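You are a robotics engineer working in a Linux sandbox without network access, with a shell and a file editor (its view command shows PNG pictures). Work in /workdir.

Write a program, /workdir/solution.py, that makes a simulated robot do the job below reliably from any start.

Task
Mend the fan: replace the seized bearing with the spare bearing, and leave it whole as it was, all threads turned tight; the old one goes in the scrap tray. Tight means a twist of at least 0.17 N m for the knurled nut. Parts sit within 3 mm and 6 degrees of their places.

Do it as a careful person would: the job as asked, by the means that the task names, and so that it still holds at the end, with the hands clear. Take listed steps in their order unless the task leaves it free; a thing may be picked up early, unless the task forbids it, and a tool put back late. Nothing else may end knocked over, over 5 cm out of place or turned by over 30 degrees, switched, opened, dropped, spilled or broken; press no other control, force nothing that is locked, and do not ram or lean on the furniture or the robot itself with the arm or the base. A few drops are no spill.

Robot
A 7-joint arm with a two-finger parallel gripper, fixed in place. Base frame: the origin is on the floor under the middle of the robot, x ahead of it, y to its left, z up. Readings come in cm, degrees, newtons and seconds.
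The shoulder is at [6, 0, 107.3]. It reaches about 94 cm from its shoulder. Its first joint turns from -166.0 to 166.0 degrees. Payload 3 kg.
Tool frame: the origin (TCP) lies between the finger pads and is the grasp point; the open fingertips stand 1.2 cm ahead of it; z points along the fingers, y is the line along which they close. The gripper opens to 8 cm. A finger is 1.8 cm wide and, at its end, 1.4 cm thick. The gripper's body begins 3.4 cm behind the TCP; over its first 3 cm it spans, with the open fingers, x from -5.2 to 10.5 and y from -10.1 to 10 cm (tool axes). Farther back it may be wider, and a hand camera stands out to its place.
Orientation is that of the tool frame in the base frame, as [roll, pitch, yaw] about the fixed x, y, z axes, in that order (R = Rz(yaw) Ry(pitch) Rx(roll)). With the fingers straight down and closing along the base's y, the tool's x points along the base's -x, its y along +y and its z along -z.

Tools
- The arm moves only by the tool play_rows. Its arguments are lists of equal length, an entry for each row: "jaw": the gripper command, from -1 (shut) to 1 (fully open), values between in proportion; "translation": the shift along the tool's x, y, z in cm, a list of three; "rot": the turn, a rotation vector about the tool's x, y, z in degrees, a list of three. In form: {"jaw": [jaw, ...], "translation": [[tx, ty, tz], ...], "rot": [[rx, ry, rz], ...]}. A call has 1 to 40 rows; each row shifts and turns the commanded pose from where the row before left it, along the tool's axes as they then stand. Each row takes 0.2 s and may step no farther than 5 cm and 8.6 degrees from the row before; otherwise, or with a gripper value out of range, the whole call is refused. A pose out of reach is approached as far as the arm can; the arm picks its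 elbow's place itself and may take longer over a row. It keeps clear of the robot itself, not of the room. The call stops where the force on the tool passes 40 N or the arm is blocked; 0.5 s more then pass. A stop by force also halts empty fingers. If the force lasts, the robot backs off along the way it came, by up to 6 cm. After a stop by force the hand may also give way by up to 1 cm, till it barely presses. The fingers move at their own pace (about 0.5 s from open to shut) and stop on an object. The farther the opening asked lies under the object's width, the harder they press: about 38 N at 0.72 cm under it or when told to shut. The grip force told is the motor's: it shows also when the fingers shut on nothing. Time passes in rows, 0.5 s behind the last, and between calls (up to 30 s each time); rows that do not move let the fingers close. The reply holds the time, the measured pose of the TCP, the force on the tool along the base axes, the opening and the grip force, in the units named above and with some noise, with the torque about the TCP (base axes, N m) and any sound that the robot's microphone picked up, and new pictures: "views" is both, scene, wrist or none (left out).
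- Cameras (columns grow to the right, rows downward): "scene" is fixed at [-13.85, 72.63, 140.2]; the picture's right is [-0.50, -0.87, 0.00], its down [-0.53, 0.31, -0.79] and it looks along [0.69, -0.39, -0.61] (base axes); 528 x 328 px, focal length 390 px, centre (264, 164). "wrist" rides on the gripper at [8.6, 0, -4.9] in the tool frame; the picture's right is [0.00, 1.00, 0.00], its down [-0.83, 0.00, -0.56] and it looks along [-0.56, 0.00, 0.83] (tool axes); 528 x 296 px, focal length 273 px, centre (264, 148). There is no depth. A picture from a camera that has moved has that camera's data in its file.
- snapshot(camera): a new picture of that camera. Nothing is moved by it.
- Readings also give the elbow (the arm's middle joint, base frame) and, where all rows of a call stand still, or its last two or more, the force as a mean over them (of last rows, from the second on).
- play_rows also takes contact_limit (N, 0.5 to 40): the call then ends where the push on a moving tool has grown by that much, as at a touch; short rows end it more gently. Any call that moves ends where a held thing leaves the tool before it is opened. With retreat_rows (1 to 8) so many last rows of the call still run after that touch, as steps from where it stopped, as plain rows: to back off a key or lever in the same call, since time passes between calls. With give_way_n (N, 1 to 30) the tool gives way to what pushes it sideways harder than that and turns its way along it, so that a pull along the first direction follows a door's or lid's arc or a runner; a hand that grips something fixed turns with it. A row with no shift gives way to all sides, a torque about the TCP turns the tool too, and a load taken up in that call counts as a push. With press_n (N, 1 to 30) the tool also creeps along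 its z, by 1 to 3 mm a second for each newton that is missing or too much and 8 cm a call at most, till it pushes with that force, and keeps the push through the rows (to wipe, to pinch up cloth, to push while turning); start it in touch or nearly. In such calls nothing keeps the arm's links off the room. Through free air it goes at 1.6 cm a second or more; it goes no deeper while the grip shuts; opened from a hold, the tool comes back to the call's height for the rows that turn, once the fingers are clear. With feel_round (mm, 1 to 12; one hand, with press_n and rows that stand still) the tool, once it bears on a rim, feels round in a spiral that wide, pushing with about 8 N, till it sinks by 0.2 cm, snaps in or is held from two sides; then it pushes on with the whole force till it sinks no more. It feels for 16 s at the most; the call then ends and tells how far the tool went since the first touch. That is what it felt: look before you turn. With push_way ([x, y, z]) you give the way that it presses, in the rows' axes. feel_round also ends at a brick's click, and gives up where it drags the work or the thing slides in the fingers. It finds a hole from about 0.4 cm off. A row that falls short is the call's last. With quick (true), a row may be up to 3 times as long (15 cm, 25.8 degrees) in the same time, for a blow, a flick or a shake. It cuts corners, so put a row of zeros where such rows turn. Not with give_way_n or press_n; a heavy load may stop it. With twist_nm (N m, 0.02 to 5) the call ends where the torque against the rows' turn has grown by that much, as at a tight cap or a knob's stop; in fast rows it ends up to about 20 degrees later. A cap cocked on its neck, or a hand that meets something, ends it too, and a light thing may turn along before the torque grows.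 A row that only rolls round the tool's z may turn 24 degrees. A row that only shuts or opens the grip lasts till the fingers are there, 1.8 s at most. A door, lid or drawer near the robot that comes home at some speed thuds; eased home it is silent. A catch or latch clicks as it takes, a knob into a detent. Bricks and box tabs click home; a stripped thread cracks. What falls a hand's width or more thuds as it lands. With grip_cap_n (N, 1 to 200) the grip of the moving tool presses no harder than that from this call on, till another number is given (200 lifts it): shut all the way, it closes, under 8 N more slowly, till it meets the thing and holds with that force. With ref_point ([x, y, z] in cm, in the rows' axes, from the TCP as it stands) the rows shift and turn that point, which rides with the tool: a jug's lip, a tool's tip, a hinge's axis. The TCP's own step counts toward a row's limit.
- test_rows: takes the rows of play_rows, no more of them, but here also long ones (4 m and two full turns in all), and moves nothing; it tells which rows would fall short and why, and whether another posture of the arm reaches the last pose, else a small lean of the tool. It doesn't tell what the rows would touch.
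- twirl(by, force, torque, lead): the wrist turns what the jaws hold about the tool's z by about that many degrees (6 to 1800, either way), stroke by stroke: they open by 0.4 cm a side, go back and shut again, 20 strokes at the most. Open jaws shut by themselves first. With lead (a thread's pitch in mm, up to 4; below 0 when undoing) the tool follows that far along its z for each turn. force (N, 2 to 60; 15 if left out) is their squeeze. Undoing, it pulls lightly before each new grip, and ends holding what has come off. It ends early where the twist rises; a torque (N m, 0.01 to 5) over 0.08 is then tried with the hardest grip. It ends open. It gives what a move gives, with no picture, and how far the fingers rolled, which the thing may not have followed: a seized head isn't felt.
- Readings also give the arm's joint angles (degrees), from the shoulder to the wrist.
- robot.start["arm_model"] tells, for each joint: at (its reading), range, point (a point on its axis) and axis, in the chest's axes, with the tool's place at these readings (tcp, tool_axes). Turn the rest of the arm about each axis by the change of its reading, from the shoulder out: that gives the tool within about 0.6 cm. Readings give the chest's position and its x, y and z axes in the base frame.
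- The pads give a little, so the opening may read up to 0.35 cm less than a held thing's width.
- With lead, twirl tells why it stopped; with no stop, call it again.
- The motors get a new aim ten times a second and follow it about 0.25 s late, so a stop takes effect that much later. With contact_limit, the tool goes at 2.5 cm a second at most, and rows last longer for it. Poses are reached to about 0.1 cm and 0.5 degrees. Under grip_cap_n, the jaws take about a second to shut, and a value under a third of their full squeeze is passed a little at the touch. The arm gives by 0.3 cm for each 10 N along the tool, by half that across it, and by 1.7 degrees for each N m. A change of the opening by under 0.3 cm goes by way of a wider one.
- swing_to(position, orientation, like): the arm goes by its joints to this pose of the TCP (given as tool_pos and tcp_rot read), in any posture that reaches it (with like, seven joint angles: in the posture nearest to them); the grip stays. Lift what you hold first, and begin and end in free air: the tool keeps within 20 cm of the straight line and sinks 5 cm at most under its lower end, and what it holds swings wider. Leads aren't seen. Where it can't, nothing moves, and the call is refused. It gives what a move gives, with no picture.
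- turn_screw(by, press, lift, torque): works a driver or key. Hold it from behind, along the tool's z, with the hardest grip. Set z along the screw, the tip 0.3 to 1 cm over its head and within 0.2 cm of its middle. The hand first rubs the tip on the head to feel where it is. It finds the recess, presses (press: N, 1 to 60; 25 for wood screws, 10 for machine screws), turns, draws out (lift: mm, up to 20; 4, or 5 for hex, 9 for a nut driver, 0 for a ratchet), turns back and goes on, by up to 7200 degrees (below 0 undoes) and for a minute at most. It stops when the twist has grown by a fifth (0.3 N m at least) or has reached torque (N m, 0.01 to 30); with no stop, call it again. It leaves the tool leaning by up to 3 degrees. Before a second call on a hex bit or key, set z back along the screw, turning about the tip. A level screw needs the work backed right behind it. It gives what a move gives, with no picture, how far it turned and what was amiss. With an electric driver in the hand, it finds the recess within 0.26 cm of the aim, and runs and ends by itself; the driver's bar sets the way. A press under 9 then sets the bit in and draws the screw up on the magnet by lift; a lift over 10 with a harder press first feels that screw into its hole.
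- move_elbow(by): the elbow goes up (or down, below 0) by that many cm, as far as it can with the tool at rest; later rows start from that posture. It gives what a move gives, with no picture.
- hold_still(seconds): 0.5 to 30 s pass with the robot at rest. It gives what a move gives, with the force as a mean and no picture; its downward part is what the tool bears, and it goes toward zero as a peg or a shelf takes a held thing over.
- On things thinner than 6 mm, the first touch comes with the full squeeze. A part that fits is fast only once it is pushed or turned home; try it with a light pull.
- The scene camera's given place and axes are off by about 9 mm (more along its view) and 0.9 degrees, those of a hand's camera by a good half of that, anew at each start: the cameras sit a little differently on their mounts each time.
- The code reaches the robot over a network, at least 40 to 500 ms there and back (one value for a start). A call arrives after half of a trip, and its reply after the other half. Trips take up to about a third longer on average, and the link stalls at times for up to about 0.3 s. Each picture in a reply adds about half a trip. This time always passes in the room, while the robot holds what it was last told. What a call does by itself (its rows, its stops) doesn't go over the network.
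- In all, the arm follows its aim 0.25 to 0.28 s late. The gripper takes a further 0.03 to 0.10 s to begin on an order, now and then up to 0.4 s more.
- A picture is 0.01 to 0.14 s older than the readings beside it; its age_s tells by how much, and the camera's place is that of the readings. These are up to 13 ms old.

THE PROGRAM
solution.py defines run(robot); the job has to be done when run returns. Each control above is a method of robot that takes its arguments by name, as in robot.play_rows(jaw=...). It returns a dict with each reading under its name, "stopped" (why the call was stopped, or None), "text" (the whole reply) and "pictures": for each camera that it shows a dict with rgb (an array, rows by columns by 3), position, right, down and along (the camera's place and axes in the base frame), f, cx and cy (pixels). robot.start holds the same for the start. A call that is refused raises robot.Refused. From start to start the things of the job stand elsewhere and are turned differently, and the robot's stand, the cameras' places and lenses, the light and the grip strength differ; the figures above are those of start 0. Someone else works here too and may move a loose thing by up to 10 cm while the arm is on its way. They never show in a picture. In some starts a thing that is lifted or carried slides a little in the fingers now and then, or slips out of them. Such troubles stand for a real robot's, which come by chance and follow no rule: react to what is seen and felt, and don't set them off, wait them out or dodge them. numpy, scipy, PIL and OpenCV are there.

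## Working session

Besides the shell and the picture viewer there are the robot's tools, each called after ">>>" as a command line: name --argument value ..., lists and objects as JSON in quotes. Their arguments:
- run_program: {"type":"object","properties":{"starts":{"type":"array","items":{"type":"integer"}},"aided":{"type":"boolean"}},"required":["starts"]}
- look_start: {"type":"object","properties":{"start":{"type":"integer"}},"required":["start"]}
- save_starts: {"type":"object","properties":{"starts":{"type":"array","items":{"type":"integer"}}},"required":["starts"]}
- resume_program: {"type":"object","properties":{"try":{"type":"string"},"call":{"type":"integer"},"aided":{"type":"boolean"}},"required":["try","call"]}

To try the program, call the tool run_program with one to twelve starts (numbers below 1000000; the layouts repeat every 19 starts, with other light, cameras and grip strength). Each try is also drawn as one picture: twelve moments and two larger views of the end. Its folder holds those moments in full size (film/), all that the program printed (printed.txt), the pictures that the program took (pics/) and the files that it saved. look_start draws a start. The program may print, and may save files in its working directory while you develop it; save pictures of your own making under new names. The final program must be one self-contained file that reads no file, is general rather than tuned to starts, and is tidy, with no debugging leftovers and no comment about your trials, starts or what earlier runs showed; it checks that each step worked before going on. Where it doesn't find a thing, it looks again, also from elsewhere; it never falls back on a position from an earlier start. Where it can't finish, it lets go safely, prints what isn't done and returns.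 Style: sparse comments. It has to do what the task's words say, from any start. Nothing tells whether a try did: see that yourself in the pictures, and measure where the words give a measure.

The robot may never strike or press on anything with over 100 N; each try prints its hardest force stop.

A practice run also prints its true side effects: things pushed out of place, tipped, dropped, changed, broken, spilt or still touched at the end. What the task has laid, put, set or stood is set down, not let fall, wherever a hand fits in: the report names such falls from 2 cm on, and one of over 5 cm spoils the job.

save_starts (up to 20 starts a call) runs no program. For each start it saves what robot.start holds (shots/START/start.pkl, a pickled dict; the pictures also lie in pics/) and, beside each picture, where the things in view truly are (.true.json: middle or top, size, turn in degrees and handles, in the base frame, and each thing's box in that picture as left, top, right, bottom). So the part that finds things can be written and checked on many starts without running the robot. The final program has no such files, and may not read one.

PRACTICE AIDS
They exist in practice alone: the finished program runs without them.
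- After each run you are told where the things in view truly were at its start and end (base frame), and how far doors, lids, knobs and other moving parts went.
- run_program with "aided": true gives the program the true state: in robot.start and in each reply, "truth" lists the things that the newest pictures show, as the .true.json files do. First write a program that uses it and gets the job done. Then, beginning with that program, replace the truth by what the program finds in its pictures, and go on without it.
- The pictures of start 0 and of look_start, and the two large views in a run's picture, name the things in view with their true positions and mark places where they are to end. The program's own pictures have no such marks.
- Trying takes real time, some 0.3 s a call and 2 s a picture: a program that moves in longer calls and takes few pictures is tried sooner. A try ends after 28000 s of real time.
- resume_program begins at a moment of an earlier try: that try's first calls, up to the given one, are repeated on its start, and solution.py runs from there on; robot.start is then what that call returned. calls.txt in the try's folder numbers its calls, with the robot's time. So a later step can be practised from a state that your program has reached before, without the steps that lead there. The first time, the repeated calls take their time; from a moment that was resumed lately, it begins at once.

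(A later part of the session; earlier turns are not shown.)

```bash
cd /workdir && ls && ls src runs && cat src/a_head.py src/b_arm.py src/z_dev.py exp.py
```

```text
exp.py
lib0.py
pics
runs
sheet.py
shots
show.sh
solution.py
src
start0
v
runs:
002_start0
003_start0
004_start0
005_start0
006_start0
007_start0
008_start0
009_start0
010_start0
011_start0
012_start0
013_start0
014_start0
015_start0
016_start0
017_start0
018_start0
018_start1
018_start2
018_start3
018_start4
018_start5
018_start6
018_start7
018_start8
018_start9

src:
a_head.py
b_arm.py
z_dev.py
"""Mend the fan: take it apart, swap the bearing, build it up again."""
import itertools

import cv2
import numpy as np
from scipy import ndimage, optimize
from scipy.spatial.transform import Rotation

UP = np.array([0.0, 0.0, 1.0])
SHOULDER = np.array([6.0, 0.0])


class Trouble(Exception):
    """A step went wrong; the caller may try it again."""


def heading(degrees):
    a = np.radians(degrees)
    return np.array([np.cos(a), np.sin(a), 0.0])


def bearing_of(v):
    return np.degrees(np.arctan2(v[1], v[0]))


def wrap(degrees, period=360.0):
    return (degrees + period / 2) % period - period / 2


def turn(axes, degrees):
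    return Rotation.from_euler(axes, degrees, degrees=True).as_matrix()


def attitude(yaw, pitch=0.0, roll=0.0):
    """Tool axes: fingers down, camera side toward yaw and raised by pitch."""
    return turn('ZYX', [yaw, -pitch, 180.0 + roll])


def azimuth(p):
    return bearing_of(np.asarray(p)[:2] - SHOULDER)


def at_height(p, z):
    return np.array([p[0], p[1], z], float)


def apart(a, b):
    return float(np.hypot(a[0] - b[0], a[1] - b[1]))


class Arm:
    """Moves of the hand, in the base frame, on top of play_rows."""

    TWIST = (-100.0, 185.0)  # what the last joint allows, from 'camera toward the robot'

    def __init__(self, robot):
        self.robot = robot
        self.read(robot.start)
        self.opening = self.width

    def read(self, reply):
        self.reply = reply
        self.p = np.array(reply['tool_pos'], float)
        self.R = turn('xyz', reply['tcp_rot'])
        self.width = reply['grip_width']
        self.stopped = reply['stopped']
        self.force = np.array(reply.get('mean force') or reply['wrist_force'], float)
        self.heard = str(reply.get('heard') or '')
        yaw, pitch, roll = Rotation.from_matrix(self.R).as_euler('ZYX', degrees=True)
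        guess = azimuth(self.p) + 180.0 - reply['joint angles'][6]
        self.angles = np.array([guess + wrap(yaw - guess), -pitch, wrap(roll - 180.0)])
        return reply

    def play(self, shifts, turns, openings=None, **options):
        openings = [self.opening] * len(shifts) if openings is None else openings
        self.opening = openings[-1]
        return self.read(self.robot.play_rows(
            jaw=[float(np.clip(w / 4.0 - 1.0, -1.0, 1.0)) for w in openings],
            translation=np.asarray(shifts, float).tolist(),
            rot=np.asarray(turns, float).tolist(), **options))

    def unwrapped(self, p, yaw):
        middle = azimuth(p) + 180.0 + np.mean(self.TWIST)
        return middle + wrap(yaw - middle)

    def twist(self, p, yaw):
        return self.unwrapped(p, yaw) - azimuth(p) - 180.0

    def allows(self, p, yaw, swing=0.0):
        return self.TWIST[0] + swing <= self.twist(p, yaw) <= self.TWIST[1] - swing

    @staticmethod
    def rows(p0, angles0, p1, angles1, step, turn_step=8.0):
        n = int(max(1, np.ceil(np.linalg.norm(p1 - p0) / step),
                    np.ceil(np.linalg.norm(angles1 - angles0) / turn_step)))
        axes = [attitude(*(angles0 + (angles1 - angles0) * i / n)) for i in range(n + 1)]
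        shifts = [R.T @ (p1 - p0) / n for R in axes[:-1]]
        turns = [Rotation.from_matrix(a.T @ b).as_rotvec(degrees=True) for a, b in zip(axes, axes[1:])]
        return shifts, turns

    def move(self, p, yaw=None, pitch=0.0, roll=0.0, step=4.0, rest=0, **options):
        """Straight to a pose; False if something cut the move short."""
        p = np.asarray(p, float)
        angles = self.angles if yaw is None else np.array([self.unwrapped(p, yaw), pitch, roll])
        shifts, turns = self.rows(self.p, self.angles, p, angles, step, 7.5)
        shifts += [np.zeros(3)] * rest
        turns += [np.zeros(3)] * rest
        views = options.pop('views', 'none')
        for i in range(0, len(shifts), 40):
            last = i + 40 >= len(shifts)
            self.play(shifts[i:i + 40], turns[i:i + 40], views=views if last else 'none', **options)
            if self.stopped or 'out of reach' in self.reply['text']:
                return False
        return True

    def shift(self, by, step=1.0, rest=0, **options):
        """A step from the commanded pose, which keeps whatever push there is."""
        by = np.asarray(by, float)
        n = int(np.clip(np.ceil(np.linalg.norm(by) / step), 1, 40 - rest))
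        self.play([self.R.T @ by / n] * n + [np.zeros(3)] * rest, np.zeros((n + rest, 3)), **options)
        return not self.stopped

    def settle(self, p, within=0.05, height=0.1, tries=6):
        """Work the joints' stiction out until the tool reads p."""
        for _ in range(tries):
            miss = p - self.p
            if np.hypot(*miss[:2]) <= within and abs(miss[2]) <= height:
                return True
            self.shift(miss * 0.75)
        return apart(p, self.p) <= 2 * within

    def grip(self, opening, force=None, rest=1):
        options = {} if force is None else {'grip_cap_n': force}
        self.play(np.zeros((rest, 3)), np.zeros((rest, 3)), [opening] * rest, **options)
        return self.width

    def picture(self):
        pictures = self.reply.get('pictures') or {}
        if 'wrist' not in pictures:
            self.play(np.zeros((1, 3)), np.zeros((1, 3)), views='wrist')
            pictures = self.reply['pictures']
        return pictures['wrist']


import pickle, time
np.set_printoptions(precision=2, suppress=True, linewidth=170)
def log(*a):
    with open('log.txt', 'a') as f: print(*a, file=f)
def short(r):
    drop = ('joint angles', 'elbow', 'chest', 'joints allow', 'wrist_force' if 'mean force' in r else '@')
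    t = ' | '.join(l for l in r['text'].split('\n') if not l.startswith(drop))
    for x, y in (('tool_pos', 'p'), ('tcp_rot', 'r'), ('mean force', 'F'), ('wrist_force', 'f'), ('grip_width', 'w'), ('grasp_force', 'g'), ('moment', 'M'), ('time', 't'), ("; the commanded pose now lies on the row's line, as far along as the tool got", ''), ('the force on the tool changed by as much as was asked', 'TOUCH')): t = t.replace(x, y)
    return t
class Spy:
    def __init__(s, robot):
        s._r = robot; s.start = robot.start; s.Refused = robot.Refused; s.n = 0; s.meta = []; s.tag = ''; s.truth = {}; s.note(robot.start)
    def note(s, r):
        if r.get('truth'): s.last_truth = r['truth']
        for t in r.get('truth', []):
            if 'centre' in t: s.truth[t['name']] = t
        if 'wrist' in (r.get('pictures') or {}):
            s.meta.append(dict(n=s.n, tag=s.tag, cam={k: v for k, v in r['pictures']['wrist'].items() if k != 'rgb'}, png=cv2.imencode('.png', r['pictures']['wrist']['rgb'])[1], reply={k: v for k, v in r.items() if k not in ('pictures', 'arm_model')}))
    def __getattr__(s, name):
        def call(**k):
            r = getattr(s._r, name)(**k); s.n += 1
            if name == 'test_rows': log(s.n, 'test', r['text'][:200].replace('\n', ' | ')); return r
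            s.note(r)
            o = {a: b for a, b in k.items() if a not in ('jaw', 'translation', 'rot') and b != 'none'}
            log(s.n, len(k.get('jaw', ())), o or '', short(r), '#%d' % (len(s.meta) - 1) if 'wrist' in (r.get('pictures') or {}) else '')
            return r
        return call
    def save(s):
        pickle.dump(s.meta, open('meta.pkl', 'wb'))
CAM=np.array([8.55,0,-4.93]); ALONG=np.array([-.563,0,.8264])
def run(robot):
    t0=time.time()
    robot=Spy(robot); a=Arm(robot)
    az=azimuth(a.p)
    a.move(at_height(a.p,118))
    robot.tag='sweep'
    for d in (-40,0,40):
        p=at_height(SHOULDER,124)+43*heading(az+d)
        a.move(p,az+d+180,-12,rest=1,views='wrist')
    fan=np.array(robot.truth['fan impeller']['centre'])
    az=azimuth(fan); T=at_height(fan,80)+8*heading(az)
    robot.tag='cal'
    for dy,pi,ro in ((-70,0,0),(-35,-25,-20),(-20,15,0),(0,-30,0),(20,5,20),(45,-20,0),(80,0,0)):
        R=attitude(az+180+dy,pi,ro); al=R@ALONG
        D=max(36,(107+(R@CAM)[2]-80)/-al[2])
        p=T-D*al-R@CAM
        a.move(p,az+180+dy,pi,ro,rest=1,views='wrist')
    robot.tag='fan'
    for dy in (90,0,-80):
        a.move(at_height(fan,101)+3*heading(az+180+dy),az+180+dy,rest=1,views='wrist')
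    a.grip(0,200,rest=3); log('GRIP',a.reply['grasp_force'],a.width)
    a.grip(8)
    robot.save(); log('real',time.time()-t0)
```

```bash
cd /workdir && cat sheet.py show.sh; ls runs/018_start1 runs/018_start1/pics | head -40; cat runs/018_start1/log.txt | cut -c1-260; cat shots/1/pics/*wrist*.true.json | head -80
```

```text
import sys,glob
from PIL import Image, ImageDraw
def sheet(files,out,cols=3,scale=1.0,crop=None):
    ims=[]
    for f in files:
        im=Image.open(f).convert('RGB')
        if crop: im=im.crop(crop)
        if scale!=1: im=im.resize((int(im.width*scale),int(im.height*scale)),Image.LANCZOS)
        ImageDraw.Draw(im).text((3,3),'/'.join(f.split('/')[-3::2]),fill=(255,255,0))
        ims.append(im)
    w=max(i.width for i in ims);h=max(i.height for i in ims)
    W=Image.new('RGB',(w*cols,h*((len(ims)+cols-1)//cols)))
    for k,im in enumerate(ims): W.paste(im,((k%cols)*w,(k//cols)*h))
    W.save(out)
if __name__=='__main__':
    sheet(sys.argv[4:],sys.argv[1],int(sys.argv[2]),float(sys.argv[3]))
d=$(ls -d runs/* | tail -1); cat $d/log.txt | sed 's/| r: [^|]*//; s/t: [0-9.]* | //; s/| M: [^|]*//' | cut -c1-170
runs/018_start1:
calls.txt
film
film.png
log.txt
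meta.pkl
pics
printed.txt
solution.py

runs/018_start1/pics:
000_scene.json
000_scene.png
000_wrist.json
000_wrist.png
002_wrist.json
002_wrist.png
003_wrist.json
003_wrist.png
005_wrist.json
005_wrist.png
006_wrist.json
006_wrist.png
008_wrist.json
008_wrist.png
009_wrist.json
009_wrist.png
011_wrist.json
011_wrist.png
012_wrist.json
012_wrist.png
014_wrist.json
014_wrist.png
015_wrist.json
015_wrist.png
017_wrist.json
017_wrist.png
018_wrist.json
018_wrist.png
020_wrist.json
1 5  t: 1.8 | p: [14.27, 38.14, 118.01] | r: [180.0, 0.0, -179.9] | f: [-0.2, -0.1, -0.4] | M: [-0.01, 0.03, -0.03] | w: 8.03 | g: 0.0 
2 9 {'views': 'wrist'} t: 4.5 | p: [39.98, 26.3, 124.09] | r: [-179.9, 11.8, -142.1] | f: [-0.2, 0.6, -0.3] | M: [0.0, -0.01, -0.03] | w: 8.03 | g: 0.1 #1
3 9 {'views': 'wrist'} t: 7.5 | p: [14.98, 42.11, 123.92] | r: [-179.8, 12.1, -102.2] | f: [-0.3, 0.3, -0.1] | M: [0.0, -0.03, -0.03] | w: 8.03 | g: 0.0 #2
4 9 {'views': 'wrist'} t: 11.6 | p: [-14.01, 38.24, 124.15] | r: [-179.9, 12.4, -62.4] | f: [0.4, 1.2, 0.3] | M: [-0.01, 0.0, -0.01] | w: 8.03 | g: 0.0 #3
5 17 {'views': 'wrist'} t: 16.2 | p: [15.93, 58.85, 106.83] | r: [-179.9, -0.1, 178.3] | f: [1.3, 0.2, -0.5] | M: [-0.01, -0.03, 0.0] | w: 8.03 | g: 0.1 #4
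6 11 {'views': 'wrist'} t: 19.6 | p: [5.36, 27.16, 107.16] | r: [162.0, 22.6, -149.3] | f: [0.6, 0.4, 0.6] | M: [0.0, 0.03, -0.02] | w: 8.03 | g: 0.0 | out of reach, approached as far as the arm can: row 10 (row 10: joint 2, 4 at its end (1 is at the shoulder)
7 10 {'views': 'wrist'} t: 23.1 | p: [22.63, 50.17, 107.05] | r: [177.1, -8.6, -134.6] | f: [-0.7, 1.6, -0.5] | M: [-0.02, 0.01, 0.0] | w: 8.03 | g: 0.1 | out of reach, approached as far as the arm can: row 8 (row 8: joint 1 at its end (1 is at the shoulder); 
8 11 {'views': 'wrist'} t: 26.2 | p: [14.45, 23.64, 107.01] | r: [179.2, 21.4, -117.2] | f: [0.0, -0.3, 0.0] | M: [-0.01, -0.01, -0.01] | w: 8.03 | g: 0.1 | out of reach, approached as far as the arm can: row 8 (row 8: joint 2, 4 at its end (1 is at the should
9 8 {'views': 'wrist'} t: 28.9 | p: [19.25, 47.54, 106.91] | r: [-159.7, -5.1, -91.5] | f: [0.1, 0.3, -0.3] | M: [-0.02, 0.02, 0.01] | w: 8.03 | g: 0.0 #8
10 8 {'views': 'wrist'} t: 31.6 | p: [41.24, 30.93, 106.97] | r: [179.9, 20.2, -66.5] | f: [-0.3, 0.1, -0.8] | M: [-0.03, -0.01, 0.0] | w: 8.03 | g: 0.0 #9
11 7 {'views': 'wrist'} t: 36.3 | p: [40.55, 51.44, 107.04] | r: [179.8, -0.1, -31.8] | f: [-0.1, 0.5, 0.6] | M: [0.03, 0.01, -0.02] | w: 8.03 | g: 0.0 #10
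12 5 {'views': 'wrist'} t: 38.4 | p: [28.8, 50.07, 101.02] | r: [-179.8, 0.2, -21.5] | f: [-0.7, -0.6, -0.3] | M: [0.0, -0.02, 0.0] | w: 8.03 | g: 0.1 #11
13 14 {'views': 'wrist'} t: 43.1 | p: [25.21, 48.35, 100.99] | r: [-179.8, -0.1, -111.4] | f: [0.2, -0.1, 0.4] | M: [0.03, -0.01, -0.01] | w: 8.03 | g: 0.0 #12
14 12 {'views': 'wrist'} t: 46.6 | p: [23.24, 51.72, 100.91] | r: [-179.7, -0.1, 168.4] | f: [-0.2, 0.7, 0.3] | M: [0.03, -0.01, 0.01] | w: 8.03 | g: 0.1 #13
15 3 {'grip_cap_n': 200} t: 48.8 | p: [23.25, 51.72, 100.92] | r: [-179.7, -0.1, 168.5] | F: [0.2, -0.12, 0.07] | M: [0.0, -0.02, 0.03] | w: 0.0 | g: 23.3 
GRIP 23.3 0.0
16 1  t: 50.3 | p: [23.25, 51.72, 100.92] | r: [-179.7, -0.1, 168.5] | F: [0.03, -0.05, -0.01] | M: [0.0, 0.0, -0.02] | w: 8.0 | g: 0.0 
real 48.11482048034668
{"time_s": 0.0, "things": [{"name": "exhaust fan motor", "centre": [28.0, 51.4, 80.3], "size": [16.1, 14.0, 12.6], "yaw": -79.0, "tilt": 0, "foot_top_z": [74.0, 86.6], "box": [297, 104, 423, 174]}, {"name": "end shield", "centre": [26.2, 51.1, 81.5], "size": [12.6, 9.0, 2.6], "yaw": -79.0, "tilt": 0, "foot_top_z": [80.2, 82.8], "box": [319, 141, 423, 196]}, {"name": "spare bearing", "centre": [48.8, 38.1, 74.4], "size": [3.0, 3.0, 0.9], "yaw": 22.0, "tilt": 0, "foot_top_z": [74.0, 74.9], "box": [257, 241, 273, 255]}, {"name": "knurled nut", "centre": [25.2, 56.3, 81.4], "size": [2.3, 2.3, 1.7], "yaw": -79.0, "tilt": 0, "foot_top_z": [80.6, 82.3], "box": [410, 163, 421, 180]}, {"name": "knurled nut", "centre": [27.2, 45.9, 81.4], "size": [2.3, 2.3, 1.7], "yaw": -79.0, "tilt": 0, "foot_top_z": [80.6, 82.3], "box": [320, 177, 341, 192]}, {"name": "fan impeller", "centre": [26.2, 51.1, 86.2], "size": [15.0, 14.9, 3.2], "yaw": -79.0, "tilt": 0, "foot_top_z": [84.6, 87.8], "box": [317, 141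, 469, 250]}, {"name": "tray", "top": [0.0, 56.0, 74.4], "size": [9.4, 12.4], "yaw": 0.0}, {"name": "scrap tray", "centre": [0.0, 56.0, 75.2], "size": [10.0, 13.0, 2.5], "yaw": 0.0, "tilt": 0, "foot_top_z": [74.0, 76.5]}, {"name": "fan leaflet", "centre": [32.1, 74.4, 87.3], "size": [42.0, 19.3, 26.5], "yaw": 6.0, "tilt": 0, "foot_top_z": [74.0, 100.5], "box": [420, 35, 528, 296]}]}
```

```bash
cd /workdir && cat > dev.py <<'E'
import pickle, numpy as np, cv2
np.set_printoptions(precision=2, suppress=True, linewidth=170)
def load(run):
    m=pickle.load(open(f'/workdir/runs/{run}/meta.pkl','rb'))
    for e in m: e['rgb']=cv2.imdecode(e['png'],1)
    return m
def sheet(imgs,out,cols=3,scale=1.0,labels=None):
    ims=[]
    for i,im in enumerate(imgs):
        im=np.ascontiguousarray(im)
        if im.ndim==2: im=cv2.cvtColor(im,cv2.COLOR_GRAY2RGB)
        if scale!=1: im=cv2.resize(im,None,fx=scale,fy=scale,interpolation=cv2.INTER_AREA if scale<1 else cv2.INTER_CUBIC)
        else: im=im.copy()
        cv2.putText(im,str(labels[i] if labels else i),(4,14),0,0.45,(255,255,0),1)
        ims.append(im)
    h=max(i.shape[0] for i in ims); w=max(i.shape[1] for i in ims)
    rows=(len(ims)+cols-1)//cols
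    S=np.zeros((rows*h,cols*w,3),np.uint8)
    for i,im in enumerate(ims): S[i//cols*h:i//cols*h+im.shape[0],i%cols*w:i%cols*w+im.shape[1]]=im
    cv2.imwrite(out,S[:,:,::-1])
E
python3 -c "
from dev import *
m=load('018_start1')
sheet([e['rgb'] for e in m],'v/a.png',4,0.8,[f'{i} '+e['tag'] for i,e in enumerate(m)])
print(m[12]['reply']['truth'])
"
```

```text
[{'name': 'exhaust fan motor', 'centre': [28.0, 51.4, 80.3], 'size': [16.1, 14.0, 12.6], 'yaw': -79.0, 'tilt': 0, 'foot_top_z': [74.0, 86.6]}, {'name': 'end shield', 'centre': [26.2, 51.1, 81.5], 'size': [12.6, 9.0, 2.6], 'yaw': -79.0, 'tilt': 0, 'foot_top_z': [80.2, 82.8]}, {'name': 'spare bearing', 'centre': [48.8, 38.1, 74.4], 'size': [3.0, 3.0, 0.9], 'yaw': 22.0, 'tilt': 0, 'foot_top_z': [74.0, 74.9]}, {'name': 'knurled nut', 'centre': [25.2, 56.3, 81.4], 'size': [2.3, 2.3, 1.7], 'yaw': -79.0, 'tilt': 0, 'foot_top_z': [80.6, 82.3]}, {'name': 'knurled nut', 'centre': [27.2, 45.9, 81.4], 'size': [2.3, 2.3, 1.7], 'yaw': -79.0, 'tilt': 0, 'foot_top_z': [80.6, 82.3]}, {'name': 'fan impeller', 'centre': [26.2, 51.1, 86.2], 'size': [15.0, 14.9, 3.2], 'yaw': -79.0, 'tilt': 0, 'foot_top_z': [84.6, 87.8]}, {'name': 'tray', 'top': [0.0, 56.0, 74.4], 'size': [9.4, 12.4], 'yaw': 0.0}, {'name': 'fan leaflet', 'centre': [32.1, 74.4, 87.3], 'size': [42.0, 19.3, 26.5], 'yaw': 6.0, 'tilt': 0, 'foot_top_z': [74.0, 100.5]}, {'name': 'scrap tray', 'centre': [0.0, 56.0, 75.2], 'size': [10.0, 13.0, 2.5], 'yaw': 0.0, 'tilt': 0, 'foot_top_z': [74.0, 76.5]}]
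```

View /workdir/v/a.png

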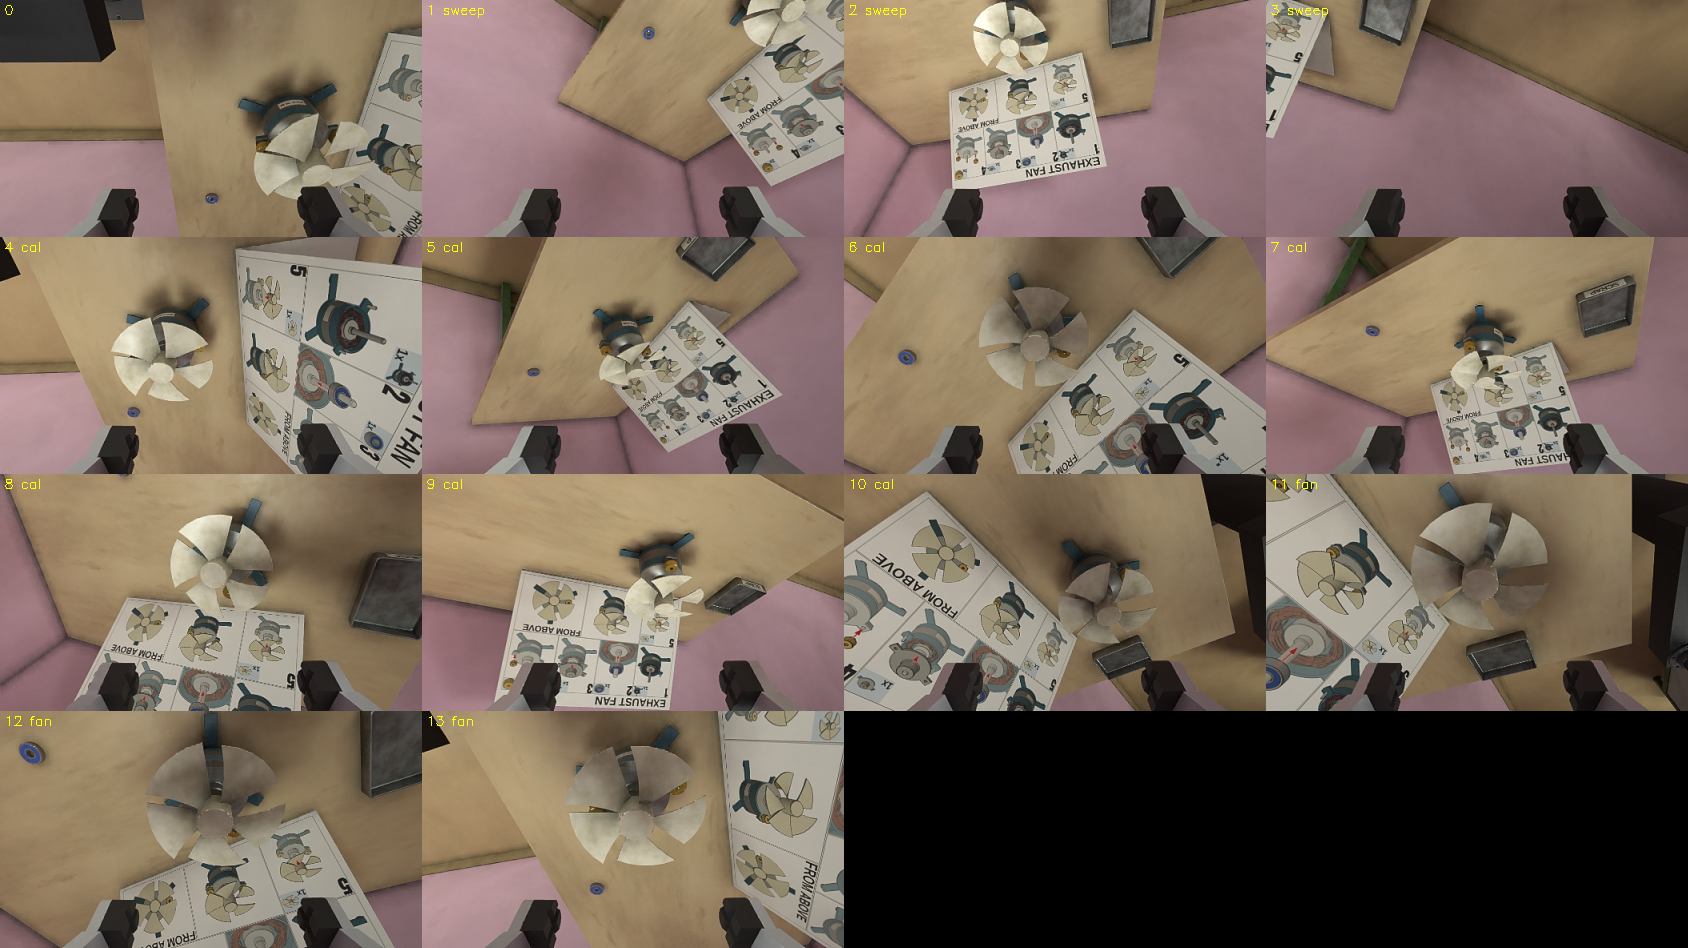

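```bash
cd /workdir && cat > t_cal.py <<'E'
from dev import *
import itertools, time, sys
from scipy import optimize
from scipy.spatial.transform import Rotation
m=load('018_start1'); print(m[4]['cam'])
def pose(c): return np.array(c['position'],float), np.array([c['right'],c['down'],c['along']],float).T
def feats(e):
    g=cv2.cvtColor(e['rgb'],cv2.COLOR_RGB2GRAY)
    k,d=cv2.SIFT_create(1500,contrastThreshold=0.02,enable_precise_upscale=True).detectAndCompute(g,None)
    uv=np.array([p.pt for p in k]); c=e['cam']
    ok=~((uv[:,1]>205)&(abs(uv[:,0]-264)>70)&(abs(uv[:,0]-264)<200))
    d=np.sqrt(d/d.sum(1,keepdims=True))
    ray=np.c_[(uv[:,0]+.5-c['cx'])/c['f'],(uv[:,1]+.5-c['cy'])/c['f'],np.ones(len(uv))]
    return ray[ok],d[ok]
def calib(es,full=False):
    F=[feats(e) for e in es]; P=[pose(e['cam']) for e in es]
    I=[];J=[];A=[];B=[]
    for i,j in itertools.combinations(range(len(es)),2):
        ms=cv2.BFMatcher().knnMatch(F[i][1],F[j][1],k=2)
        for a,b in ms:
            if a.distance<0.8*b.distance: I.append(i);J.append(j);A.append(F[i][0][a.queryIdx]);B.append(F[j][0][a.trainIdx])
    I,J,A,B=map(np.array,(I,J,A,B))
    C=np.array([p[0] for p in P]); R=np.array([p[1] for p in P])
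    def res(x,s=slice(None),pts=False):
        c=C+R@x[:3]; r=R@Rotation.from_rotvec(x[3:6],degrees=True).as_matrix()
        k=np.array([1+x[6],1+x[6],1]) if len(x)>6 else 1
        def un(A): 
            A=A*k
            if len(x)>7:
                q=1+x[7]*(A[:,0]**2+A[:,1]**2); A=A*np.c_[q,q,np.ones(len(q))]
            return A
        a=np.einsum('nij,nj->ni',r[I[s]],un(A[s])); b=np.einsum('nij,nj->ni',r[J[s]],un(B[s])); t=c[J[s]]-c[I[s]]
        la=np.einsum('nji,nj->ni',r[I[s]],np.cross(t,b)); lb=np.einsum('nji,nj->ni',r[J[s]],np.cross(t,a))
        return 273*np.einsum('ni,ni->n',a,np.cross(t,b))/np.sqrt((la[:,:2]**2).sum(1)+(lb[:,:2]**2).sum(1))
    x=np.zeros(8 if full else 6)
    for gate,fs in ((15,3),(4,1),(1.5,.3)):
        s=abs(res(x))<gate
        o=optimize.least_squares(lambda x:res(x,s),x,loss='cauchy',f_scale=fs); x=o.x
    sd=1.48*np.median(abs(res(x,s)))
    cov=np.linalg.inv(o.jac.T@o.jac)*sd**2
    return x,s.sum(),len(s),sd,np.sqrt(np.diag(cov))
np.set_printoptions(precision=3)
for s in range(10):
    m=load(f'018_start{s}'); t=time.time()
    x,n,N,sd,e=calib(m[:14],True); print(s,x,n,N,round(sd,2),e[:3],round(time.time()-t,1))
    for sub in (m[4:11],[m[i] for i in (0,1,2,3,11,12,13)]):
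        x,n,N,sd,e=calib(sub); print('  ',x,n,N,round(sd,2),e[:3])
E
python3 t_cal.py
```

```text
{'position': array([  7.44,  59.18, 111.76]), 'right': array([ 0.03,  1.  , -0.  ]), 'down': array([ 0.83, -0.02,  0.56]), 'along': array([ 0.56, -0.02, -0.83]), 'f': 273.3, 'cx': 264.0, 'cy': 148.0, 'age_s': 0.022}
0 [ 0.083  0.034  0.023  0.093 -0.375  0.072 -0.003 -0.005] 3738 5977 0.29 [0.008 0.01  0.029] 1.3
   [ 0.061 -0.001  0.282  0.037 -0.303 -0.414] 1154 1857 0.26 [0.014 0.015 0.061]
   [ 0.059  0.149  0.188  0.127 -0.36   0.094] 541 932 0.21 [0.014 0.047 0.066]
1 [-0.399 -0.13  -0.826  0.189  0.341  0.529  0.001  0.001] 1931 3225 0.28 [0.011 0.012 0.026] 0.9
   [-0.417 -0.159 -0.777  0.112  0.366  0.413] 612 890 0.29 [0.026 0.02  0.081]
   [-0.421 -0.155 -0.764  0.265  0.393  0.512] 260 547 0.29 [0.031 0.066 0.093]
2 [ 0.258 -0.676  0.043 -0.331 -0.017  0.201  0.001  0.002] 1735 2560 0.24 [0.012 0.012 0.034] 0.8
   [ 0.228 -0.694 -0.021 -0.332  0.012  0.146] 561 781 0.27 [0.031 0.026 0.061]
   [ 0.221 -0.68  -0.061 -0.353  0.059  0.167] 245 372 0.24 [0.03  0.072 0.112]
3 [ 0.46  -0.135 -0.347 -0.305  0.192 -0.537 -0.001 -0.001] 1822 3127 0.31 [0.016 0.016 0.043] 0.9
   [ 0.513 -0.193 -0.348 -0.365  0.114 -0.375] 560 832 0.3 [0.036 0.027 0.081]
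   [ 0.463 -0.035 -0.326 -0.269  0.184 -0.529] 250 535 0.39 [0.055 0.161 0.242]
4 [-0.325 -0.05   0.121  0.197 -0.513 -0.269 -0.001 -0.001] 3424 5580 0.3 [0.01  0.011 0.033] 1.3
   [-0.435 -0.082  0.107  0.125 -0.375 -0.695] 1175 1824 0.29 [0.021 0.017 0.054]
   [-0.319 -0.119  0.412  0.308 -0.502 -0.279] 406 737 0.24 [0.017 0.067 0.109]
5 [ 0.417 -0.261 -1.675  0.277  0.097  0.529  0.004  0.001] 2560 4645 0.29 [0.013 0.012 0.024] 1.2
   [ 0.368 -0.313 -1.572  0.212  0.169  0.406] 952 1551 0.28 [0.019 0.019 0.086]
   [ 0.382 -0.235 -1.903  0.26   0.141  0.519] 252 583 0.35 [0.036 0.168 0.185]
6 [ 0.156 -0.03  -0.438 -0.256 -0.29  -0.366  0.001 -0.001] 3634 6148 0.31 [0.011 0.012 0.034] 1.4
   [ 0.176 -0.026 -0.354 -0.274 -0.303 -0.419] 1124 1782 0.34 [0.025 0.022 0.083]
   [ 0.145 -0.015 -0.419 -0.223 -0.267 -0.378] 543 997 0.23 [0.018 0.058 0.085]
7 [ 0.342 -0.308  1.201 -0.273  0.147 -0.008  0.    -0.001] 1222 2062 0.31 [0.02  0.015 0.057] 0.7
   [ 0.348 -0.324  1.301 -0.303  0.181 -0.208] 433 673 0.3 [0.032 0.024 0.092]
   [ 0.156  0.13   1.04  -0.111  0.338 -0.031] 141 250 0.31 [0.039 0.151 0.21 ]
8 [ 0.689  0.43   1.132 -0.035 -0.008  0.234  0.002 -0.001] 3263 6038 0.33 [0.01  0.012 0.035] 1.4
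   [ 0.687  0.36   1.242 -0.127  0.019  0.058] 986 1621 0.29 [0.019 0.018 0.073]
   [ 0.666  0.371  1.116 -0.025  0.05   0.188] 511 1117 0.35 [0.037 0.112 0.138]
9 [-0.196  0.008  0.018 -0.233 -0.246 -0.757 -0.    -0.002] 2744 4639 0.27 [0.009 0.01  0.027] 1.1
   [-0.216  0.045  0.107 -0.184 -0.222 -0.861] 708 1192 0.27 [0.019 0.02  0.06 ]
   [-0.178  0.041 -0.068 -0.319 -0.289 -0.722] 427 783 0.21 [0.014 0.048 0.074]
```

```bash
cd /workdir && python3 -c "
from dev import *
np.set_printoptions(precision=6)
m=load('018_start4')
for i in (4,8): print(m[i]['cam'], m[i]['reply']['tool_pos'], m[i]['reply']['tcp_rot'])
ims=[]
for s in (0,5,7,8):
    m=load(f'018_start{s}'); ims.append(m[1]['rgb'][190:,60:470])
sheet(ims,'v/a.png',1,3.5)
"
```

```text
{'position': array([ 12.9 ,  64.6 , 111.81]), 'right': array([0.0744, 0.9973, 0.0009]), 'down': array([ 0.8237, -0.0619,  0.5637]), 'along': array([ 0.5622, -0.0412, -0.826 ]), 'f': 273.3, 'cx': 264.0, 'cy': 148.0, 'age_s': 0.038} [21.45, 63.82, 106.9] [179.9, 0.0, 175.7]
{'position': array([ 21.83,  44.63, 112.22]), 'right': array([-0.9401,  0.0407, -0.3383]), 'down': array([-0.1227,  0.8858,  0.4475]), 'along': array([ 0.3179,  0.4622, -0.8278]), 'f': 273.3, 'cx': 264.0, 'cy': 148.0, 'age_s': 0.018} [24.07, 52.46, 106.77] [-160.2, -5.5, -94.5]
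```

View /workdir/v/a.png

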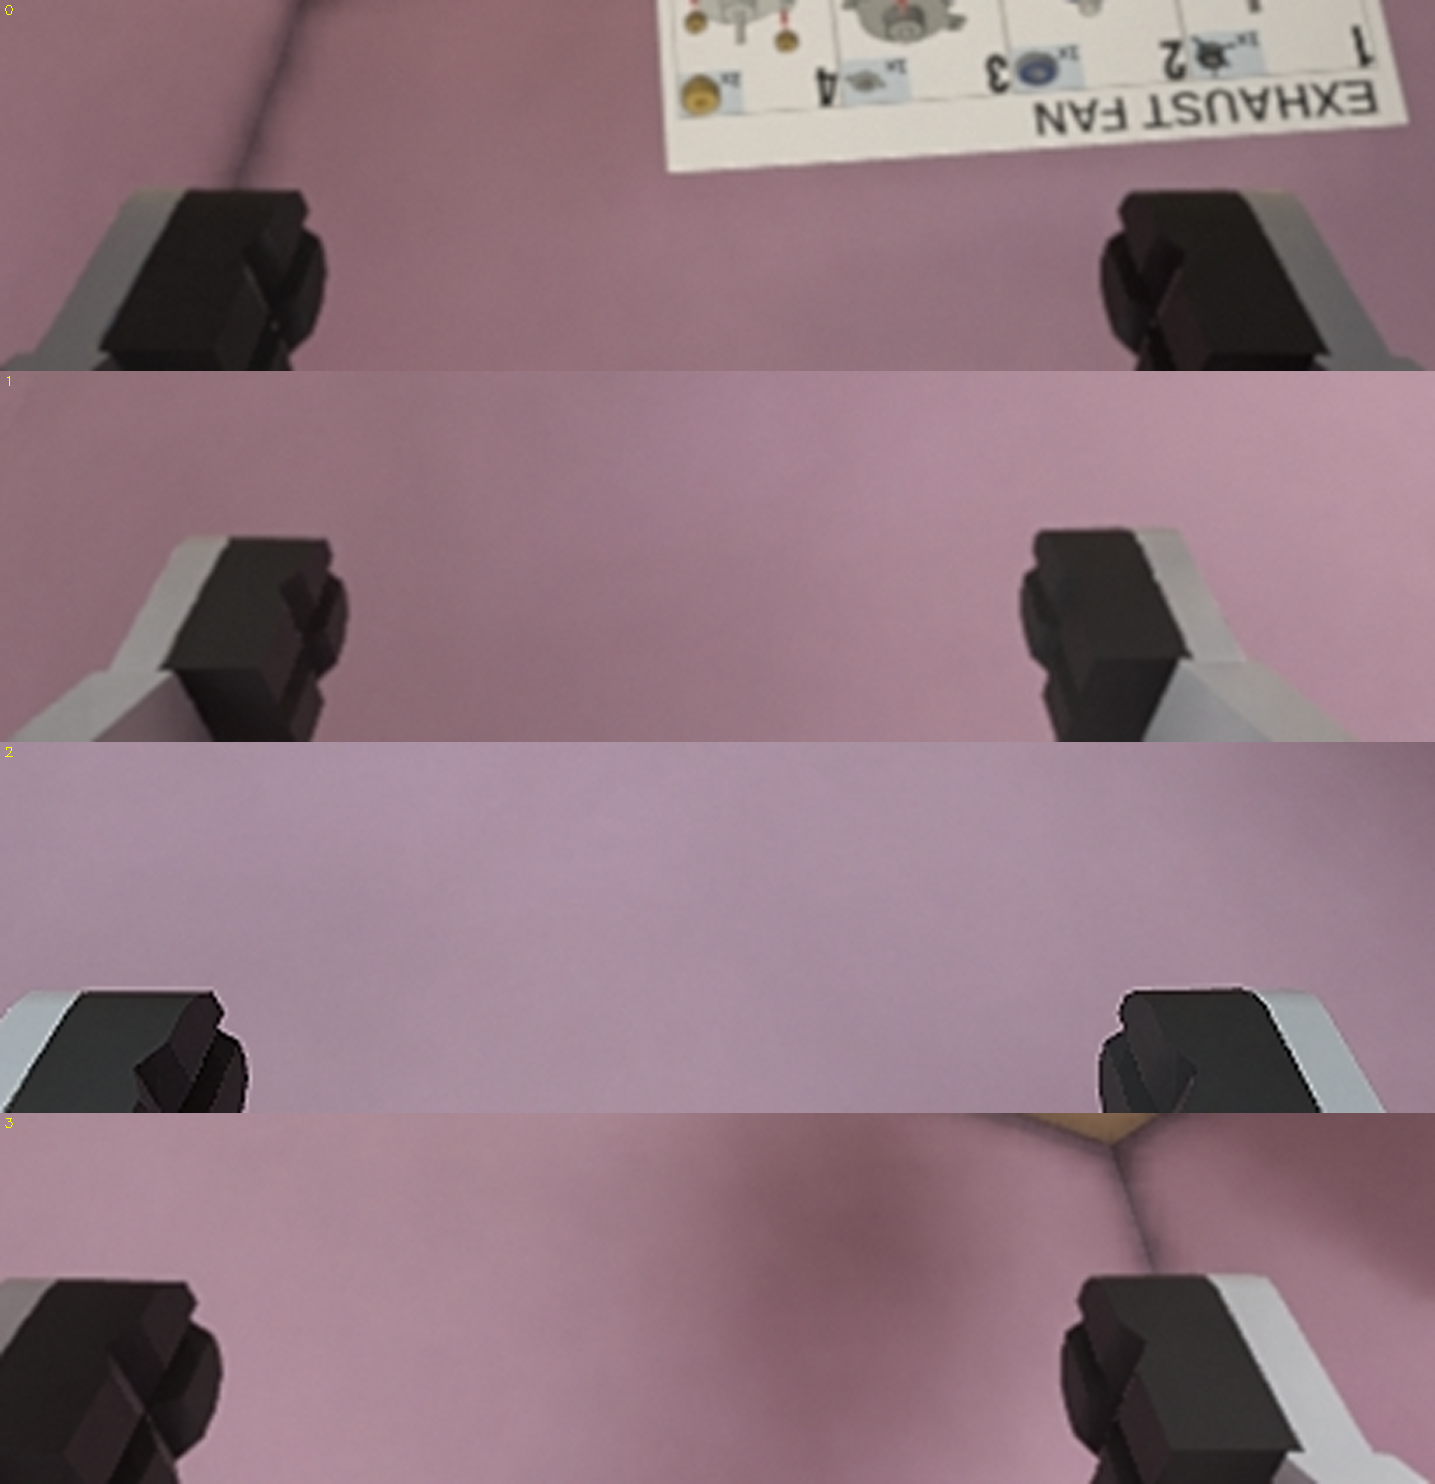

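```bash
cd /workdir && sed -i '/^np.set_printoptions(precision=3)/,$d' t_cal.py && sed -i "s/^m=load('018_start1'); print(m\[4\]\['cam'\])//" t_cal.py && cat > t_fing.py <<'E'
from t_cal import *
from scipy import ndimage
def peak(p):
    i=int(np.argmax(p[1:-1]))+1
    return i+0.5*(p[i-1]-p[i+1])/(p[i-1]-2*p[i]+p[i+1])
def marks(es):
    g=np.mean([e['rgb'].mean(2) for e in es],0)
    out=[]
    for side in (0,1):
        h=g[195:,:264] if side==0 else g[195:,:263:-1]
        h=ndimage.gaussian_filter(h,0.7)
        dark=h<0.55*np.median(h[:15,100:])
        lab,n=ndimage.label(dark); big=lab==1+np.argmax(np.bincount(lab.ravel())[1:])
        rows,cols=np.nonzero(big); top=rows.min()
        inner=cols[rows<top+45].max()
        gy,gx=np.gradient(h)
        v=np.mean([peak(-gy[top-5:top+6,c]) for c in range(inner-24,inner-11)])+top-5
        us=np.array([peak(gx[r,inner-6:inner+6]) for r in range(top+12,min(top+34,len(h)))])+inner-6
        u=ndimage.uniform_filter1d(us,5).max()
        out+=[u+.5 if side==0 else 528-u-.5, v+195.5, np.argmax(ndimage.uniform_filter1d(us,5))+12]
    return np.array(out)
np.set_printoptions(precision=3)
D=[]
for s in range(10):
    m=load(f'018_start{s}')[:14]
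    x=calib(m)[0]; k=marks(m[1:])
    Ts=[]
    for e in m:
        R=Rotation.from_euler('xyz',e['reply']['tcp_rot'],degrees=True).as_matrix(); c,r=pose(e['cam'])
        Ts.append(np.r_[R.T@(c-e['reply']['tool_pos']),Rotation.from_matrix(R.T@r).as_rotvec(degrees=True)])
    T=np.mean(Ts,0)
    print(s,x,k,np.mean([e['reply']['grip_width'] for e in m]).round(3),T, e['cam']['f'])
    D.append((x,k,T))
pickle.dump(D,open('v/fing.pkl','wb'))
E
python3 t_fing.py
```

```text
0 [ 0.072  0.057  0.268  0.115 -0.369  0.088] [153.186 244.447  23.    374.459 244.602  23.   ] 8.0 [  8.539  -0.041  -4.911 -26.844 -26.875  87.026] 273.3
1 [-0.4   -0.135 -0.876  0.183  0.342  0.531] [173.967 236.144  21.    371.329 233.356  21.   ] 8.03 [  8.517  -0.033  -4.91  -26.773 -26.752  87.004] 273.3
2 [ 0.251 -0.675 -0.021 -0.334 -0.008  0.199] [150.612 256.681  21.    364.342 255.471  21.   ] 7.98 [  8.662   0.017  -4.931 -26.72  -26.811  87.112] 273.3
3 [ 0.454 -0.132 -0.261 -0.302  0.201 -0.538] [144.823 240.121  22.    354.376 241.602  21.   ] 8.01 [  8.626  -0.101  -4.938 -26.799 -26.801  87.059] 273.3
4 [-0.321 -0.046  0.193  0.205 -0.519 -0.272] [163.743 244.415  23.    385.248 246.225  24.   ] 7.97 [  8.512   0.026  -4.907 -26.79  -26.822  86.988] 273.3
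5 [ 0.398 -0.277 -1.885  0.254  0.12   0.53 ] [159.402 237.75   20.    351.512 235.319  21.   ] 8.0 [  8.162  -0.02   -4.397 -26.766 -26.825  87.058] 273.3
6 [ 0.153 -0.042 -0.486 -0.273 -0.286 -0.367] [157.527 235.168  21.    363.361 237.231  22.   ] 7.99 [  8.509  -0.006  -4.908 -26.776 -26.824  87.014] 273.3
7 [ 0.344 -0.308  1.209 -0.274  0.146 -0.015] [130.775 261.457  23.    373.912 260.999  25.   ] 8.01 [  8.548  -0.053  -4.913 -26.775 -26.834  87.06 ] 273.3
8 [ 0.684  0.423  1.058 -0.051 -0.     0.233] [123.588 238.103  26.    363.22  236.505  27.   ] 8.01 [  8.588   0.074  -4.922 -26.719 -26.853  87.03 ] 273.3
9 [-0.187  0.006  0.066 -0.233 -0.261 -0.752] [159.651 241.083  24.    377.406 244.293  24.   ] 7.97 [  8.588  -0.076  -4.917 -26.815 -26.857  87.151] 273.3
```

```bash
cd /workdir && cat > t_fing2.py <<'E'
from dev import *
from scipy import optimize
from scipy.spatial.transform import Rotation
D=pickle.load(open('v/fing.pkl','rb'))
W=[8.0,8.03,7.98,8.01,7.97,8.0,7.99,8.01,8.01,7.97]
def proj(P,x,T):
    r=Rotation.from_rotvec(T[3:],degrees=True).as_matrix(); c=T[:3]+r@x[:3]; r=r@Rotation.from_rotvec(x[3:],degrees=True).as_matrix()
    q=(P-c)@r; return q[:,:2]/q[:,2:]*273.3+[264,148]
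def res(m,x,k,T,w=8):
    y=w/2+m[4]
    p=proj(np.array([[m[0],-y,m[1]],[m[2],-4.6,m[3]],[m[0],y,m[1]],[m[2],4.6,m[3]]]),x,T)
    return np.r_[p[0,0]-k[0],p[1,1]-k[1],p[2,0]-k[3],p[3,1]-k[4],p[0,1]-k[1]-k[2]] 
for usew in (0,1):
  f=lambda m:np.concatenate([res(m,*d,w=w if usew else 8)*[1,1,1,1,.3] for d,w in zip(D,W)])
  o=optimize.least_squares(f,[0,0.5,.8,1.2,0]); print(o.x); print(f(o.x).reshape(-1,5))
E
python3 t_fing2.py
```

```text
[-0.79  1.13 -0.14  1.64  0.04]
[[ 1.33 -2.99  1.75 -2.8  -0.83]
 [-0.06  2.33  1.84  2.81  0.65]
 [ 0.68  1.83  0.02  2.27  0.96]
 [ 3.53 -0.32  2.6   0.18 -0.09]
 [ 0.01 -1.32 -0.69 -0.79 -0.32]
 [-0.31  1.27  0.33  1.67  0.42]
 [ 0.53 -0.71  0.68 -0.64 -0.02]
 [ 1.75 -0.8   2.57 -0.38  0.57]
 [-1.13  1.41 -1.12  2.33  0.15]
 [ 3.63 -2.43  2.03 -2.29 -1.09]]
[-0.8   1.14 -0.14  1.64  0.05]
[[ 1.3  -2.99  1.79 -2.8  -0.83]
 [-0.5   2.33  2.25  2.81  0.66]
 [ 0.91  1.83 -0.19  2.27  0.95]
 [ 3.37 -0.32  2.79  0.18 -0.09]
 [ 0.36 -1.32 -1.07 -0.79 -0.32]
 [-0.36  1.27  0.39  1.67  0.43]
 [ 0.62 -0.71  0.6  -0.64 -0.02]
 [ 1.59 -0.8   2.76 -0.38  0.56]
 [-1.26  1.41 -0.91  2.33  0.15]
 [ 3.98 -2.43  1.66 -2.29 -1.09]]
```

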